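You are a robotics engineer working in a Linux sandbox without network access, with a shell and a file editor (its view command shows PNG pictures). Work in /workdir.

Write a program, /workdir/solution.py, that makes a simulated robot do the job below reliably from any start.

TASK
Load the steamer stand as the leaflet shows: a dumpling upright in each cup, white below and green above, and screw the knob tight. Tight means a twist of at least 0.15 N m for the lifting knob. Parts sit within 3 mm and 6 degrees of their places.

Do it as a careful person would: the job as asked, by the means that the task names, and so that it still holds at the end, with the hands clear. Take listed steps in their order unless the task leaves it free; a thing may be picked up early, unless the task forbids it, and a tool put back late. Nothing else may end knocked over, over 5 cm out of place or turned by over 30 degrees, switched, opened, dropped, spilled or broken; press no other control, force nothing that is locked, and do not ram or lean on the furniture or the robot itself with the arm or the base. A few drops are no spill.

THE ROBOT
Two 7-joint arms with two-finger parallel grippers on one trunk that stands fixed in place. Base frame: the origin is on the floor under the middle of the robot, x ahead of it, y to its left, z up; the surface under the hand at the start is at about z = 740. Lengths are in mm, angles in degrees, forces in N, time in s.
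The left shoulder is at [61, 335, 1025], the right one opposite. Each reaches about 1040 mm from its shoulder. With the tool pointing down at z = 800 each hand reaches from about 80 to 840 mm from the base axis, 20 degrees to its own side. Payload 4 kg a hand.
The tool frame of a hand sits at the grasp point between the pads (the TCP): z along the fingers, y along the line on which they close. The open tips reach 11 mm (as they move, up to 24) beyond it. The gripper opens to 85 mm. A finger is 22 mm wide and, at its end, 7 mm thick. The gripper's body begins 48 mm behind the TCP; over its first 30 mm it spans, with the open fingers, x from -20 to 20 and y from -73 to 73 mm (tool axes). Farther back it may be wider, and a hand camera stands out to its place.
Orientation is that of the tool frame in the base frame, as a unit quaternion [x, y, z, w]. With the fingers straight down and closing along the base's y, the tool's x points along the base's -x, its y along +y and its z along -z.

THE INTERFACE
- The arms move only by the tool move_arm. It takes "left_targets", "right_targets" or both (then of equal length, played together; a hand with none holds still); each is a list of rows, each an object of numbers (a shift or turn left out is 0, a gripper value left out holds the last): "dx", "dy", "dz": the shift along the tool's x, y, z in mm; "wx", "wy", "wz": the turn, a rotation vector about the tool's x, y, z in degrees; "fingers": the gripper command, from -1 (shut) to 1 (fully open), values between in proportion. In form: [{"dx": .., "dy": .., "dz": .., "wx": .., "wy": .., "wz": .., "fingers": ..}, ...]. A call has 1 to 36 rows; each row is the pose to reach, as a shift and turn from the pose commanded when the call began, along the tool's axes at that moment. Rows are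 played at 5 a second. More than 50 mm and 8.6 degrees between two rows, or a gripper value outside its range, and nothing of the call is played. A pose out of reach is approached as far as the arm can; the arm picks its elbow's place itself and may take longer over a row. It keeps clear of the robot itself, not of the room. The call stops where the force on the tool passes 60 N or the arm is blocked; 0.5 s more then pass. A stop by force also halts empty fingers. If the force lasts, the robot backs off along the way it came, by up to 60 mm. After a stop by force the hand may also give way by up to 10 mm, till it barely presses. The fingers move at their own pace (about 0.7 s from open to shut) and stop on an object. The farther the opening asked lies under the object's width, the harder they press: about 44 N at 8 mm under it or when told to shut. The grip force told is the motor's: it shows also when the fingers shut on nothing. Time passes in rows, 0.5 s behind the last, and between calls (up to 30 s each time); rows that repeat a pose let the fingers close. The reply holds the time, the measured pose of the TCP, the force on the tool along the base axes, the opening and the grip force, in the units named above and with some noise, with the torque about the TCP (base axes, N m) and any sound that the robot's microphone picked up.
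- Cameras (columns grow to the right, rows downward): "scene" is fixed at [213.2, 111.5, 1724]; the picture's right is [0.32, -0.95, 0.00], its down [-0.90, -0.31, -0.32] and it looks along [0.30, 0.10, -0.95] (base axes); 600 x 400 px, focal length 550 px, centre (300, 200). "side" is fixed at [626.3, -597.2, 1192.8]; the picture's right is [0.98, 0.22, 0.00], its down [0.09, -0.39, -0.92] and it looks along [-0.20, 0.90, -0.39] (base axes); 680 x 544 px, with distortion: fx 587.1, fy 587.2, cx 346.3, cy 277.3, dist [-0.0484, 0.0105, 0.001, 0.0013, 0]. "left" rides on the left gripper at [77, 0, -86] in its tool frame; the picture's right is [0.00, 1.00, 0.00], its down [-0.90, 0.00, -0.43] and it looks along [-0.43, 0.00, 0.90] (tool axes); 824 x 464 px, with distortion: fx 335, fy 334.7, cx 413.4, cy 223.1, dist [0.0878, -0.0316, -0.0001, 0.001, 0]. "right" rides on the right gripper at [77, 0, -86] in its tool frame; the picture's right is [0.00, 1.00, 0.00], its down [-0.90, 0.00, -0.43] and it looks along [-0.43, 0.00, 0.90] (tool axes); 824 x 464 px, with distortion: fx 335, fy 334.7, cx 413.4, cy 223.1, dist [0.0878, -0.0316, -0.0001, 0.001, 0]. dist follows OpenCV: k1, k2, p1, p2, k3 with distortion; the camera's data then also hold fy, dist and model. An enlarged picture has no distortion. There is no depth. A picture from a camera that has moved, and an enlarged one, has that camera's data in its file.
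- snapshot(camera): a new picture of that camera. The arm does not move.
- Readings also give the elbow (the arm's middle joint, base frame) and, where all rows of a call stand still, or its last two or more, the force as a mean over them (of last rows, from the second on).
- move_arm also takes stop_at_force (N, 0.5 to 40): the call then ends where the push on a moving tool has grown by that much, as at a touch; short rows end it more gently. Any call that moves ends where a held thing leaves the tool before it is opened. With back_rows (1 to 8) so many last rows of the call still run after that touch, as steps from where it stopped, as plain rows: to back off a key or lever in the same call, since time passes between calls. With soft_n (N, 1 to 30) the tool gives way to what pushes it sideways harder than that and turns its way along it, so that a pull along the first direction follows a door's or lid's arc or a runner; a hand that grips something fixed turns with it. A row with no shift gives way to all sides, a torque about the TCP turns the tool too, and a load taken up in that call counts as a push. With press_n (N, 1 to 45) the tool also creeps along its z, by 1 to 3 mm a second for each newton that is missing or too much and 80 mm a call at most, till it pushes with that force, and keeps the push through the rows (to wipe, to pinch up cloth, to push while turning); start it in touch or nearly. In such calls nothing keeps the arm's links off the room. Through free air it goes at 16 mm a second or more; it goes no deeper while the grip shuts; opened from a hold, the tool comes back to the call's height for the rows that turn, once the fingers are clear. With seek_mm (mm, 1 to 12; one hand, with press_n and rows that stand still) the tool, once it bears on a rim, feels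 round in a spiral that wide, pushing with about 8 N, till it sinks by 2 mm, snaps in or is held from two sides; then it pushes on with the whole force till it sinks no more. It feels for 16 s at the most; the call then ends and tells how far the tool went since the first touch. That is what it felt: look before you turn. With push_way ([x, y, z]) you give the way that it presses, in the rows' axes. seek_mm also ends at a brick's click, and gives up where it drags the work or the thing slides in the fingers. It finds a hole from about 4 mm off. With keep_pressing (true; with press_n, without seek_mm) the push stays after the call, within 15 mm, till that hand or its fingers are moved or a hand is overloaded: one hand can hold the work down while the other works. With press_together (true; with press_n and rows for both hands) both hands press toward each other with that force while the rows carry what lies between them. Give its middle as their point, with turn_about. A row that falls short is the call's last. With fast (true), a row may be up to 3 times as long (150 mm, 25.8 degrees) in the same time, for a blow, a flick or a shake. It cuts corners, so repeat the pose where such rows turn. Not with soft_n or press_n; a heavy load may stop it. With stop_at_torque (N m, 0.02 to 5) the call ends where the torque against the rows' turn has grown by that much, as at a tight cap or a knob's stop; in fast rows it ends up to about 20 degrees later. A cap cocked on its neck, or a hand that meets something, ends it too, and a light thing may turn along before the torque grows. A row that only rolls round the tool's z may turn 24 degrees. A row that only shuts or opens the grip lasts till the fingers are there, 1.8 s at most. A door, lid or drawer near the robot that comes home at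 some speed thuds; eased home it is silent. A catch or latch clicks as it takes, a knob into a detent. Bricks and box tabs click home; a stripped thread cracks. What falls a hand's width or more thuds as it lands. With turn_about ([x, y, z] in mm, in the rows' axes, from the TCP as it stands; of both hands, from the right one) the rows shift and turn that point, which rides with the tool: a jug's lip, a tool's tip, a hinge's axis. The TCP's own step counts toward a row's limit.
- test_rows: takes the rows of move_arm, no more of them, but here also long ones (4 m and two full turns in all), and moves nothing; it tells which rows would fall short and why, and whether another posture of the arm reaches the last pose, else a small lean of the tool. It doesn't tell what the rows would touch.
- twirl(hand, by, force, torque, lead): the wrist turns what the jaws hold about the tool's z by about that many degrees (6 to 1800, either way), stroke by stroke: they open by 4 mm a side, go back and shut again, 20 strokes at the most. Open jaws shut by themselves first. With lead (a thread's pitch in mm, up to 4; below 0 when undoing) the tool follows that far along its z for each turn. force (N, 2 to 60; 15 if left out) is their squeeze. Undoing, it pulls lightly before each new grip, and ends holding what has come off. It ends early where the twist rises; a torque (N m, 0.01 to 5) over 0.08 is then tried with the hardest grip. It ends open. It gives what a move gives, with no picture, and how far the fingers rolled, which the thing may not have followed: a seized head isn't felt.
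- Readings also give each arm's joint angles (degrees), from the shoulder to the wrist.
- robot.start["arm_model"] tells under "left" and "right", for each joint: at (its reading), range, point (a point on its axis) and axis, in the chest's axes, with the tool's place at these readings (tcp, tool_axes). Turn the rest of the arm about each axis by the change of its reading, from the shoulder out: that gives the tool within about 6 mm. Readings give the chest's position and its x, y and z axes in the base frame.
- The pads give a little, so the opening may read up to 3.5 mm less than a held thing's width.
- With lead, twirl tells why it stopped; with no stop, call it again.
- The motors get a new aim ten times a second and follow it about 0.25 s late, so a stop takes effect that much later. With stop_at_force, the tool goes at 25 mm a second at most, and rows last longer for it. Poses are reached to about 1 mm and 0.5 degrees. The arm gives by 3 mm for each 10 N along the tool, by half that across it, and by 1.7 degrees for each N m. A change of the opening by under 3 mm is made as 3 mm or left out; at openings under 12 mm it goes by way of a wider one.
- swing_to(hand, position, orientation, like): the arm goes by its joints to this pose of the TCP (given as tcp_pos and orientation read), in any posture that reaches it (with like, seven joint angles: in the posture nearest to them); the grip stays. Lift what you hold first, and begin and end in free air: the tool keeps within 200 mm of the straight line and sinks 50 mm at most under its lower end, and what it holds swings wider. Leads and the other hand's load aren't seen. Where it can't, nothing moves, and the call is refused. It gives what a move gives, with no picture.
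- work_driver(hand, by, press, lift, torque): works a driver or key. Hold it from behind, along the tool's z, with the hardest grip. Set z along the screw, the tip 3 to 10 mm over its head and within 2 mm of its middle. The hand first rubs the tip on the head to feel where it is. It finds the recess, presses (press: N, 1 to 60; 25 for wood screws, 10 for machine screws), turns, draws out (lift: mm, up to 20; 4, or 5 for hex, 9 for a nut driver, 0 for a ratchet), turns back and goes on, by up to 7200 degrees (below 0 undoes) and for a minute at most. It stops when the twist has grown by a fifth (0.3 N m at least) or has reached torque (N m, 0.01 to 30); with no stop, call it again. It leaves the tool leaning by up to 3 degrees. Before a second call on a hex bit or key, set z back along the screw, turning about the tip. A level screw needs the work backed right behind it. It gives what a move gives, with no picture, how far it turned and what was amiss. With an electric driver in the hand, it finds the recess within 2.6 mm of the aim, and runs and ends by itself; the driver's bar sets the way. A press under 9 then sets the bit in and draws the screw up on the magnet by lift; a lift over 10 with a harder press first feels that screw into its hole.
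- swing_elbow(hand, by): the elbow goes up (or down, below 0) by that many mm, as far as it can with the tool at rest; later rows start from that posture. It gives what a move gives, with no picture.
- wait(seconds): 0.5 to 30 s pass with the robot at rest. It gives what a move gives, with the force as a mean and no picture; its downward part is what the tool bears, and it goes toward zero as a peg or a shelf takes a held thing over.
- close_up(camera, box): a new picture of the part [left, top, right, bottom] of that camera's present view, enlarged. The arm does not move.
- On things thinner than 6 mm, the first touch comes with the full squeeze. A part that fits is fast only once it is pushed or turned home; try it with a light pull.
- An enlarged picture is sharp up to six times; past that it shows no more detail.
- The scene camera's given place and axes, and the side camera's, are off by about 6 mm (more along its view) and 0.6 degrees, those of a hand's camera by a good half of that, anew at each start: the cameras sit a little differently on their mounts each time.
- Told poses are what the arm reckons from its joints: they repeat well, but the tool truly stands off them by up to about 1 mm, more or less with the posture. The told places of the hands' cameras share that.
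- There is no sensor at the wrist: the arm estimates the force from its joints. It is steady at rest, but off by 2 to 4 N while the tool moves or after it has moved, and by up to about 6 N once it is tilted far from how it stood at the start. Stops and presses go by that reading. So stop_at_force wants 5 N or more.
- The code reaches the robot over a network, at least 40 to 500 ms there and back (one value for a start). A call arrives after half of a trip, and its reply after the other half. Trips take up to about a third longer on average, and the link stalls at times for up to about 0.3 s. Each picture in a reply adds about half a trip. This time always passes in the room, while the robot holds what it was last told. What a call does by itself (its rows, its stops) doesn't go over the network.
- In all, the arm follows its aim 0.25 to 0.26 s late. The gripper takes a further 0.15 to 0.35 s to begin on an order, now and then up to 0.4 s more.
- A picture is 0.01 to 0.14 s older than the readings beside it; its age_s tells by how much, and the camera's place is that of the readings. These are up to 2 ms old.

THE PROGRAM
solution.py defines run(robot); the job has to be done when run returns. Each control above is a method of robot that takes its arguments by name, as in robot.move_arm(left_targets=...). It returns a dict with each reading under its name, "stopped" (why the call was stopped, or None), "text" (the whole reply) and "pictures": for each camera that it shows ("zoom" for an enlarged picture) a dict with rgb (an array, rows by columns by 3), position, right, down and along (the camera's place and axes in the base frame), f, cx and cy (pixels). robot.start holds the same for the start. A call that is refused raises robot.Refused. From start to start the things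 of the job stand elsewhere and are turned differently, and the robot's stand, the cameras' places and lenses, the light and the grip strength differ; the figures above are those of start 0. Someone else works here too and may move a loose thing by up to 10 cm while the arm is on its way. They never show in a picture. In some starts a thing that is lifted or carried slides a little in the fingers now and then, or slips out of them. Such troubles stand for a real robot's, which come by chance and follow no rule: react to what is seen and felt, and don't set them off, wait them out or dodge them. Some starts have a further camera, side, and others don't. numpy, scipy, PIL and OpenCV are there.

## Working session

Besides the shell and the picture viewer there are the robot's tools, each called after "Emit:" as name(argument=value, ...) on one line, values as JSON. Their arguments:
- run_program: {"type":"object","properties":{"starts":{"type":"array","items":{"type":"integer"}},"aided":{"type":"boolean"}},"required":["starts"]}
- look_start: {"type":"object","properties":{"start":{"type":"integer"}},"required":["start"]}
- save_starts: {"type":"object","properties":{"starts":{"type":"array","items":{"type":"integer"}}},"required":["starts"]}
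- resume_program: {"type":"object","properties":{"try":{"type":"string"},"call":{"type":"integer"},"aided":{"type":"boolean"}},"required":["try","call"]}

Start 0 reads:
time_s: 0.0
left_tcp_pos: [450.7, 435.9, 1034.3]
left_orientation: [0.0, 1.0, 0.0, 0.0]
left_contact_force: [0.0, 0.0, 0.0]
left_wrist_torque: [0.0, 0.0, 0.0]
left_width: 85.1
left_grasp_force: 0.0
left_joint angles: [9.0, 15.0, 31.7, 93.1, -8.1, 74.2, -155.9]
left_elbow: [172.0, 319.1, 1430.1]
right_tcp_pos: [374.1, -39.6, 1036.3]
right_orientation: [0.0, 1.0, 0.0, 0.0]
right_contact_force: [0.0, 0.0, 0.0]
right_wrist_torque: [0.0, 0.0, 0.0]
right_width: 85.1
right_grasp_force: 0.1
right_joint angles: [37.8, 17.4, -6.5, 87.6, 2.0, 75.1, 135.5]
right_elbow: [162.0, -257.9, 1425.8]
chest position: [-0.0, 0.0, 1024.8]
chest axes: [[1.0, 0.0, 0.0], [0.0, 1.0, 0.0], [0.0, 0.0, 1.0]]
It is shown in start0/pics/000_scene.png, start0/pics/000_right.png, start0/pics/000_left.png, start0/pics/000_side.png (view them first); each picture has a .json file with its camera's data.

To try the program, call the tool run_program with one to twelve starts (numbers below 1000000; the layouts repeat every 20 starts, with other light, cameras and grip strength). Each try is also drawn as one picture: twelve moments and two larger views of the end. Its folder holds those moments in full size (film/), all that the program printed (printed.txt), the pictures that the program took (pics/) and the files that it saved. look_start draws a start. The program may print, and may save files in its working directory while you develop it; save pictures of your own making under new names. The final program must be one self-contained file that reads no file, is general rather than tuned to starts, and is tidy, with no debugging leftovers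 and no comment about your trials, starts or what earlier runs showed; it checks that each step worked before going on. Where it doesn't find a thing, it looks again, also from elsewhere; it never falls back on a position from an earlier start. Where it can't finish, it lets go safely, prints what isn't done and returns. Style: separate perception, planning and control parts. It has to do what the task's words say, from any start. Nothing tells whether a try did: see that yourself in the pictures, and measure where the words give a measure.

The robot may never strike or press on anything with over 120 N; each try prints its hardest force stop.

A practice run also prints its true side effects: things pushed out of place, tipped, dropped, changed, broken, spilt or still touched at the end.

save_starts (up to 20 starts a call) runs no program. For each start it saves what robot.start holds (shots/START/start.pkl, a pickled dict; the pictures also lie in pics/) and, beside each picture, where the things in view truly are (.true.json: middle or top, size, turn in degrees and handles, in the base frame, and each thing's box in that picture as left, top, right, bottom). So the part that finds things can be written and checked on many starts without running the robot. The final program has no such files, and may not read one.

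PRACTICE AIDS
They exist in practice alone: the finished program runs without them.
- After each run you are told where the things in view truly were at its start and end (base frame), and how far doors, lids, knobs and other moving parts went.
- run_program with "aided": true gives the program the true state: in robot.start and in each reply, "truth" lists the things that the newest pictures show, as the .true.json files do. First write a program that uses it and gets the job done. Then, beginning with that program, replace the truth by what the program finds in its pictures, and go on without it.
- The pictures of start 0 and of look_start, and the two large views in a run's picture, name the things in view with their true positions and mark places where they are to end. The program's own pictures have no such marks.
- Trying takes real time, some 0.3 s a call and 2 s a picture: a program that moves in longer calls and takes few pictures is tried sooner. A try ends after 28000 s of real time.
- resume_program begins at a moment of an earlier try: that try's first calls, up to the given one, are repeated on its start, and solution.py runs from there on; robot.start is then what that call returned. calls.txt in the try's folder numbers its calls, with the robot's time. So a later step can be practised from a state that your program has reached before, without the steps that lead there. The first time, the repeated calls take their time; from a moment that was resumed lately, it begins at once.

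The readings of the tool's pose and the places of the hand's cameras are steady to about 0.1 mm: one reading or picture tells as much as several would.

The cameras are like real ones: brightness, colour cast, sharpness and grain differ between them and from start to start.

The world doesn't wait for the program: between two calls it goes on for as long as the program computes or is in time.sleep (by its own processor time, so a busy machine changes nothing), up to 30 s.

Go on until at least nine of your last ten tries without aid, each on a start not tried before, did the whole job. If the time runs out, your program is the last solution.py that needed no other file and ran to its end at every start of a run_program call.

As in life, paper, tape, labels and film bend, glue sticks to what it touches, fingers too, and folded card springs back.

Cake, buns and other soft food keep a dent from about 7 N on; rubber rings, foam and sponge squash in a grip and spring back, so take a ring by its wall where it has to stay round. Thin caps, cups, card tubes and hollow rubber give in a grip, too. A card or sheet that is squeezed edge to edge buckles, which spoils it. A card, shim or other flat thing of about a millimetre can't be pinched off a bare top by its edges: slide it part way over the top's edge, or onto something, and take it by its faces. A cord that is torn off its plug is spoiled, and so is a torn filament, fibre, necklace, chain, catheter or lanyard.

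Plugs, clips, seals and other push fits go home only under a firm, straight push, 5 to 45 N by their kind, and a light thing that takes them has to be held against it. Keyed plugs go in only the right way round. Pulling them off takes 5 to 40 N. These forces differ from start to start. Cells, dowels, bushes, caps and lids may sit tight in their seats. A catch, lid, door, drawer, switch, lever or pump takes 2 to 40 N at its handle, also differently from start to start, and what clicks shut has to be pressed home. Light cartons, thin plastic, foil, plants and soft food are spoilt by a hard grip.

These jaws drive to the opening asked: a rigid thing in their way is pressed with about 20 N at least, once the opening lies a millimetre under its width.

```bash
cd /workdir; ls -la . start0 start0/pics; cat start0/pics/*.json; nproc; free -g; python3 -c "import cv2, scipy, numpy; print(cv2.__version__, scipy.__version__, numpy.__version__)"; pip list 2>/dev/null | head -80
```

```text
.:
total 16
drwxr-xr-x  4 agent agent 4096 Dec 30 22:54 .
drwxr-xr-x 22 root  root  4096 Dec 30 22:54 ..
drwxr-xr-x  2 agent agent 4096 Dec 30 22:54 pics
drwxr-xr-x  3 agent agent 4096 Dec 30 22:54 start0

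start0:
total 12
drwxr-xr-x 3 agent agent 4096 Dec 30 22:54 .
drwxr-xr-x 4 agent agent 4096 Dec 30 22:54 ..
drwxr-xr-x 2 agent agent 4096 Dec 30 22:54 pics

start0/pics:
total 2072
drwxr-xr-x 2 agent agent   4096 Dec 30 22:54 .
drwxr-xr-x 3 agent agent   4096 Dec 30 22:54 ..
-rw-r--r-- 1 agent agent    271 Jan  1  1970 000_left.json
-rw-r--r-- 1 agent agent 565847 Jan  1  1970 000_left.png
-rw-r--r-- 1 agent agent    270 Jan  1  1970 000_right.json
-rw-r--r-- 1 agent agent 603856 Jan  1  1970 000_right.png
-rw-r--r-- 1 agent agent    194 Jan  1  1970 000_scene.json
-rw-r--r-- 1 agent agent 397338 Jan  1  1970 000_scene.png
-rw-r--r-- 1 agent agent    273 Jan  1  1970 000_side.json
-rw-r--r-- 1 agent agent 519170 Jan  1  1970 000_side.png
{"position": [374.1, 435.7, 1120.2], "right": [-0.0002, 1.0, 0.0009], "down": [0.9026, -0.0002, 0.4306], "along": [0.4306, 0.0009, -0.9026], "f": 335.0, "cx": 413.4, "cy": 223.1, "fy": 334.7, "dist": [0.0878, -0.0316, -0.0001, 0.001, 0], "model": "radial", "age_s": 0.11}{"position": [297.3, -39.3, 1121.8], "right": [0.0002, 1.0, 0.0011], "down": [0.9024, -0.0006, 0.4309], "along": [0.4309, 0.001, -0.9024], "f": 335.0, "cx": 413.4, "cy": 223.1, "fy": 334.7, "dist": [0.0878, -0.0316, -0.0001, 0.001, 0], "model": "radial", "age_s": 0.122}{"position": [213.2, 111.5, 1724.0], "right": [0.3222, -0.9467, 0.0], "down": [-0.8975, -0.3055, -0.318], "along": [0.301, 0.1025, -0.9481], "f": 549.5, "cx": 300.0, "cy": 200.0, "age_s": 0.126}{"position": [626.3, -597.2, 1192.8], "right": [0.9754, 0.2205, 0.0], "down": [0.0871, -0.3852, -0.9187], "along": [-0.2025, 0.8961, -0.3949], "f": 587.1, "cx": 346.3, "cy": 277.3, "fy": 587.2, "dist": [-0.0484, 0.0105, 0.001, 0.0013, 0], "model": "radial", "age_s": 0.121}2
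               total        used        free      shared  buff/cache   available
Mem:               3           0           3           0           0           3
Swap:              0           0           0
4.12.0 1.16.1 2.3.5
```

View /workdir/start0/pics/000_scene.png

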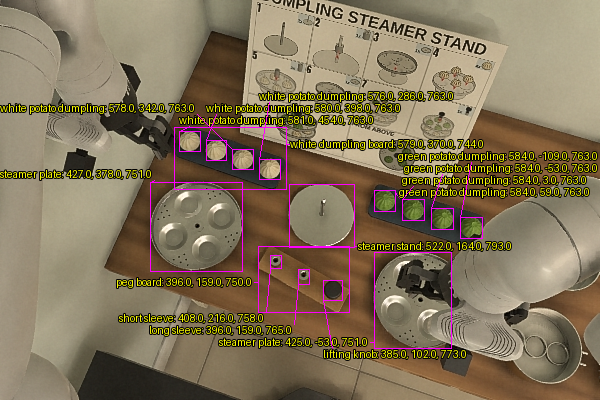

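View /workdir/start0/pics/000_right.png

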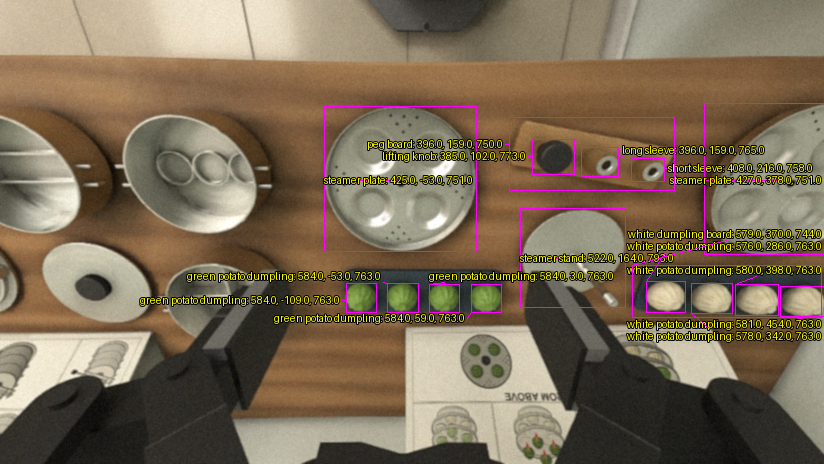

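View /workdir/start0/pics/000_left.png

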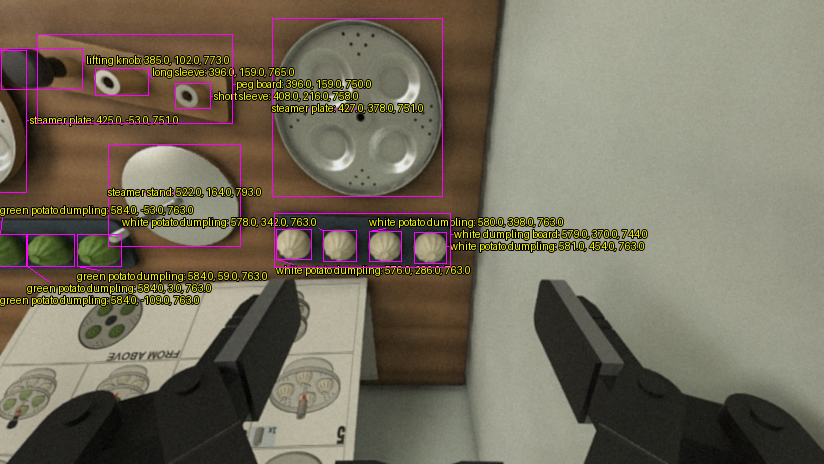

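View /workdir/start0/pics/000_side.png

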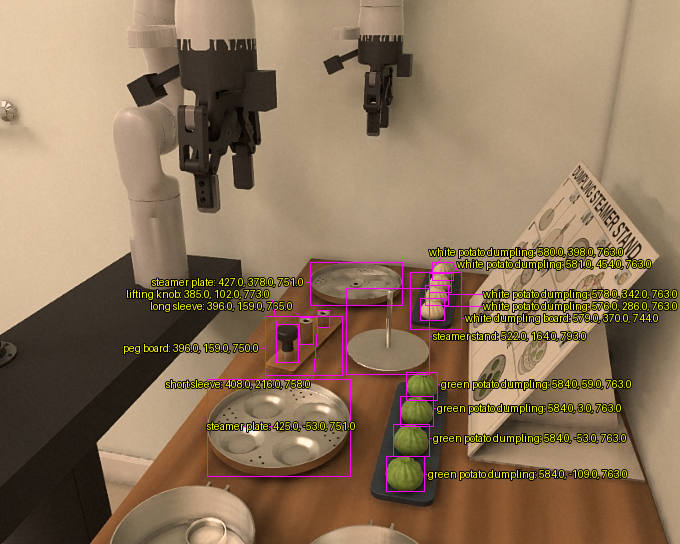

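Emit:
save_starts(starts=[0,1,2,3,4,5,6,7,8,9,10,11,12,13,14,15,16,17,18,19])

```text
shots/0: start.pkl, pics/000_scene.true.json, pics/000_right.true.json, pics/000_left.true.json, pics/000_side.true.json
shots/1: start.pkl, pics/000_scene.true.json, pics/000_right.true.json, pics/000_left.true.json, pics/000_side.true.json
shots/2: start.pkl, pics/000_scene.true.json, pics/000_right.true.json, pics/000_left.true.json, pics/000_side.true.json
shots/3: start.pkl, pics/000_scene.true.json, pics/000_right.true.json, pics/000_left.true.json, pics/000_side.true.json
shots/4: start.pkl, pics/000_scene.true.json, pics/000_right.true.json, pics/000_left.true.json, pics/000_side.true.json
shots/5: start.pkl, pics/000_scene.true.json, pics/000_right.true.json, pics/000_left.true.json, pics/000_side.true.json
shots/6: start.pkl, pics/000_scene.true.json, pics/000_right.true.json, pics/000_left.true.json, pics/000_side.true.json
shots/7: start.pkl, pics/000_scene.true.json, pics/000_right.true.json, pics/000_left.true.json, pics/000_side.true.json
shots/8: start.pkl, pics/000_scene.true.json, pics/000_right.true.json, pics/000_left.true.json, pics/000_side.true.json
shots/9: start.pkl, pics/000_scene.true.json, pics/000_right.true.json, pics/000_left.true.json, pics/000_side.true.json
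shots/10: start.pkl, pics/000_scene.true.json, pics/000_right.true.json, pics/000_left.true.json, pics/000_side.true.json
shots/11: start.pkl, pics/000_scene.true.json, pics/000_right.true.json, pics/000_left.true.json, pics/000_side.true.json
shots/12: start.pkl, pics/000_scene.true.json, pics/000_right.true.json, pics/000_left.true.json, pics/000_side.true.json
shots/13: start.pkl, pics/000_scene.true.json, pics/000_right.true.json, pics/000_left.true.json, pics/000_side.true.json
shots/14: start.pkl, pics/000_scene.true.json, pics/000_right.true.json, pics/000_left.true.json, pics/000_side.true.json
shots/15: start.pkl, pics/000_scene.true.json, pics/000_right.true.json, pics/000_left.true.json, pics/000_side.true.json
shots/16: start.pkl, pics/000_scene.true.json, pics/000_right.true.json, pics/000_left.true.json, pics/000_side.true.json
shots/17: start.pkl, pics/000_scene.true.json, pics/000_right.true.json, pics/000_left.true.json, pics/000_side.true.json
shots/18: start.pkl, pics/000_scene.true.json, pics/000_right.true.json, pics/000_left.true.json, pics/000_side.true.json
shots/19: start.pkl, pics/000_scene.true.json, pics/000_right.true.json, pics/000_left.true.json, pics/000_side.true.json
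```

```bash
cd /workdir; cat > solution.py <<'E'
def run(robot):
    print(robot.start.keys())
    print(robot.start['text'])
    print([m for m in dir(robot) if not m.startswith('_')])
    r = robot.close_up(camera="scene", box=[235, 0, 515, 185])
    print(r['text'])
    r = robot.close_up(camera="scene", box=[240, 0, 380, 93])
    r = robot.close_up(camera="scene", box=[365, 20, 505, 113])
    r = robot.close_up(camera="scene", box=[235, 55, 375, 148])
    r = robot.close_up(camera="scene", box=[350, 85, 490, 178])
    r = robot.close_up(camera="side", box=[250, 270, 450, 400])
    r = robot.close_up(camera="side", box=[190, 360, 450, 520])
    print({k:(v if k!='rgb' else v.shape) for k,v in r['pictures']['zoom'].items()})
E
```

```text
(no output)
```

Emit:
run_program(starts=[0], aided=true)

```text
start 0: the program ran to its end; ended at 3 s after 7 calls; force stops 0; side effects: none; picture: runs/002_start0/film.png
truly, at the start (base frame, mm): steamer stand middle [522.0, 164.0, 793.0], turned -86.0 degrees; short sleeve middle [408.0, 216.0, 758.0], turned -101.0 degrees; steamer plate middle [427.0, 378.0, 751.0], turned -93.0 degrees; white potato dumpling middle [581.0, 454.0, 763.0], turned -92.0 degrees; white potato dumpling middle [580.0, 398.0, 763.0], turned -55.0 degrees; white potato dumpling middle [578.0, 342.0, 763.0], turned -18.0 degrees; white potato dumpling middle [576.0, 286.0, 763.0], turned 19.0 degrees; long sleeve middle [396.0, 159.0, 765.0], turned -101.0 degrees; steamer plate middle [425.0, -53.0, 751.0], turned -93.0 degrees; green potato dumpling middle [584.0, 59.0, 763.0], turned -90.0 degrees; green potato dumpling middle [584.0, 3.0, 763.0], turned -53.0 degrees; green potato dumpling middle [584.0, -53.0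, 763.0], turned -16.0 degrees; green potato dumpling middle [584.0, -109.0, 763.0], turned 21.0 degrees; lifting knob middle [385.0, 102.0, 773.0], turned -101.0 degrees; white dumpling board middle [579.0, 370.0, 744.0], turned -92.0 degrees; peg board middle [396.0, 159.0, 750.0], turned -101.0 degrees
truly, at the end (base frame, mm): steamer stand middle [522.0, 164.0, 793.0], turned -86.0 degrees; short sleeve middle [408.0, 216.0, 758.0], turned -101.0 degrees; steamer plate middle [427.0, 378.0, 751.0], turned -93.0 degrees; white potato dumpling middle [581.0, 454.0, 763.0], turned -92.0 degrees; white potato dumpling middle [580.0, 398.0, 763.0], turned -55.0 degrees; white potato dumpling middle [578.0, 342.0, 763.0], turned -18.0 degrees; white potato dumpling middle [576.0, 286.0, 763.0], turned 19.0 degrees; long sleeve middle [396.0, 159.0, 765.0], turned -101.0 degrees; steamer plate middle [425.0, -53.0, 751.0], turned -93.0 degrees; green potato dumpling middle [584.0, 59.0, 763.0], turned -90.0 degrees; green potato dumpling middle [584.0, 3.0, 763.0], turned -53.0 degrees; green potato dumpling middle [584.0, -53.0, 763.0], turned -16.0 degrees; green potato dumpling middle [584.0, -109.0, 763.0], turned 21.0 degrees; lifting knob middle [385.0, 102.0, 773.0], turned -101.0 degrees; white dumpling board middle [579.0, 370.0, 744.0], turned -92.0 degrees; peg board middle [396.0, 159.0, 750.0], turned -101.0 degrees
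dict_keys(['stopped', 'text', 'time_s', 'left_tcp_pos', 'left_orientation', 'left_contact_force', 'left_wrist_torque', 'left_width', 'left_grasp_force', 'left_joint angles', 'left_elbow', 'right_tcp_pos', 'right_orientation', 'right_contact_force', 'right_wrist_torque', 'right_width', 'right_grasp_force', 'right_joint angles', 'right_elbow', 'chest position', 'chest axes', 'truth', 'pictures', 'arm_model'])
time_s: 0.0
left_tcp_pos: [450.7, 435.9, 1034.3]
left_orientation: [0.0, 1.0, 0.0, 0.0]
left_contact_force: [0.0, 0.0, 0.0]
left_wrist_torque: [0.0, 0.0, 0.0]
left_width: 85.1
left_grasp_force: 0.0
left_joint angles: [9.0, 15.0, 31.7, 93.1, -8.1, 74.2, -155.9]
left_elbow: [172.0, 319.1, 1430.1]
right_tcp_pos: [374.1, -39.6, 1036.3]
right_orientation: [0.0, 1.0, 0.0, 0.0]
right_contact_force: [0.0, 0.0, 0.0]
right_wrist_torque: [0.0, 0.0, 0.0]
right_width: 85.1
right_grasp_force: 0.1
right_joint angles: [37.8, 17.4, -6.5, 87.6, 2.0, 75.1, 135.5]
right_elbow: [162.0, -257.9, 1425.8]
chest position: [-0.0, 0.0, 1024.8]
chest axes: [[1.0, 0.0, 0.0], [0.0, 1.0, 0.0], [0.0, 0.0, 1.0]]
['Refused', 'start']
2.14 times; it has an f, cx and cy of its own
{'position': array([ 626.3, -597.2, 1192.8]), 'right': array([0.9754, 0.2205, 0.    ]), 'down': array([ 0.0871, -0.3852, -0.9187]), 'along': array([-0.2025,  0.8961, -0.3949]), 'f': 1520.1, 'cx': 409.6, 'cy': -152.1, 'age_s': 0.112, 'rgb': (545, 680, 3)}
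```

```bash
cd /workdir; ls -R runs/002_start0; cat runs/002_start0/calls.txt; cat shots/0/pics/000_scene.true.json | python3 -m json.tool | tr -d ' \n' | sed 's/},{/},\n{/g'; ls shots/*/pics | grep -c side.png
```

```text
runs/002_start0:
calls.txt
film
film.png
pics
printed.txt
solution.py

runs/002_start0/film:
00_0s.png
01_0s.png
02_0s.png
03_0s.png
04_0s.png
05_0s.png
06_3s.png
07_3s.png
08_3s.png
09_3s.png
10_3s.png
11_3s.png

runs/002_start0/pics:
000_left.json
000_left.png
000_right.json
000_right.png
000_scene.json
000_scene.png
000_side.json
000_side.png
001_zoom.json
001_zoom.png
002_zoom.json
002_zoom.png
003_zoom.json
003_zoom.png
004_zoom.json
004_zoom.png
005_zoom.json
005_zoom.png
006_zoom.json
006_zoom.png
007_zoom.json
007_zoom.png
1 0.2 s close_up
2 0.5 s close_up
3 0.9 s close_up
4 1.3 s close_up
5 1.6 s close_up
6 2.0 s close_up
7 2.3 s close_up
{"time_s":0.0,"things":[{"name":"steamerstand","centre":[522.0,164.0,793.0],"size":[124.0,124.0,106.0],"yaw":-86.0,"tilt":0,"foot_top_z":[740.0,846.0],"box":[289,184,354,247]},
{"name":"shortsleeve","centre":[408.0,216.0,758.0],"size":[19.0,19.0,21.0],"yaw":-101.0,"tilt":0,"foot_top_z":[748.0,769.0],"box":[270,255,281,268]},
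{"name":"steamerplate","centre":[427.0,378.0,751.0],"size":[168.0,168.0,21.0],"yaw":-93.0,"tilt":0,"foot_top_z":[740.0,761.0],"box":[150,182,242,271]},
{"name":"whitepotatodumpling","centre":[581.0,454.0,763.0],"size":[39.0,39.0,30.0],"yaw":-92.0,"tilt":0,"foot_top_z":[748.0,778.0],"box":[179,131,200,151]},
{"name":"whitepotatodumpling","centre":[580.0,398.0,763.0],"size":[39.0,39.0,30.0],"yaw":-55.0,"tilt":0,"foot_top_z":[748.0,778.0],"box":[206,140,226,160]},
{"name":"whitepotatodumpling","centre":[578.0,342.0,763.0],"size":[39.0,39.0,30.0],"yaw":-18.0,"tilt":0,"foot_top_z":[748.0,778.0],"box":[232,149,253,169]},
{"name":"whitepotatodumpling","centre":[576.0,286.0,763.0],"size":[39.0,39.0,30.0],"yaw":19.0,"tilt":0,"foot_top_z":[748.0,778.0],"box":[259,159,280,179]},
{"name":"longsleeve","centre":[396.0,159.0,765.0],"size":[19.0,19.0,35.0],"yaw":-101.0,"tilt":0,"foot_top_z":[748.0,783.0],"box":[298,269,309,284]},
{"name":"steamerplate","centre":[425.0,-53.0,751.0],"size":[168.0,168.0,21.0],"yaw":-93.0,"tilt":0,"foot_top_z":[740.0,761.0],"box":[374,252,451,348]},
{"name":"greenpotatodumpling","centre":[584.0,59.0,763.0],"size":[39.0,39.0,30.0],"yaw":-90.0,"tilt":0,"foot_top_z":[748.0,778.0],"box":[374,190,395,211]},
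{"name":"greenpotatodumpling","centre":[584.0,3.0,763.0],"size":[39.0,39.0,30.0],"yaw":-53.0,"tilt":0,"foot_top_z":[748.0,778.0],"box":[402,199,424,220]},
{"name":"greenpotatodumpling","centre":[584.0,-53.0,763.0],"size":[39.0,39.0,30.0],"yaw":-16.0,"tilt":0,"foot_top_z":[748.0,778.0],"box":[431,208,453,229]},
{"name":"greenpotatodumpling","centre":[584.0,-109.0,763.0],"size":[39.0,39.0,30.0],"yaw":21.0,"tilt":0,"foot_top_z":[748.0,778.0],"box":[460,217,482,238]},
{"name":"liftingknob","centre":[385.0,102.0,773.0],"size":[32.0,32.0,50.0],"yaw":-101.0,"tilt":0,"foot_top_z":[748.0,798.0],"box":[323,280,342,300]},
{"name":"whitedumplingboard","centre":[579.0,370.0,744.0],"size":[216.0,68.0,8.0],"yaw":-92.0,"tilt":0,"foot_top_z":[740.0,748.0],"box":[174,127,286,189]},
{"name":"pegboard","centre":[396.0,159.0,750.0],"size":[170.0,48.0,20.0],"yaw":-101.0,"tilt":0,"foot_top_z":[740.0,760.0],"box":[258,246,349,312]}]}20
```

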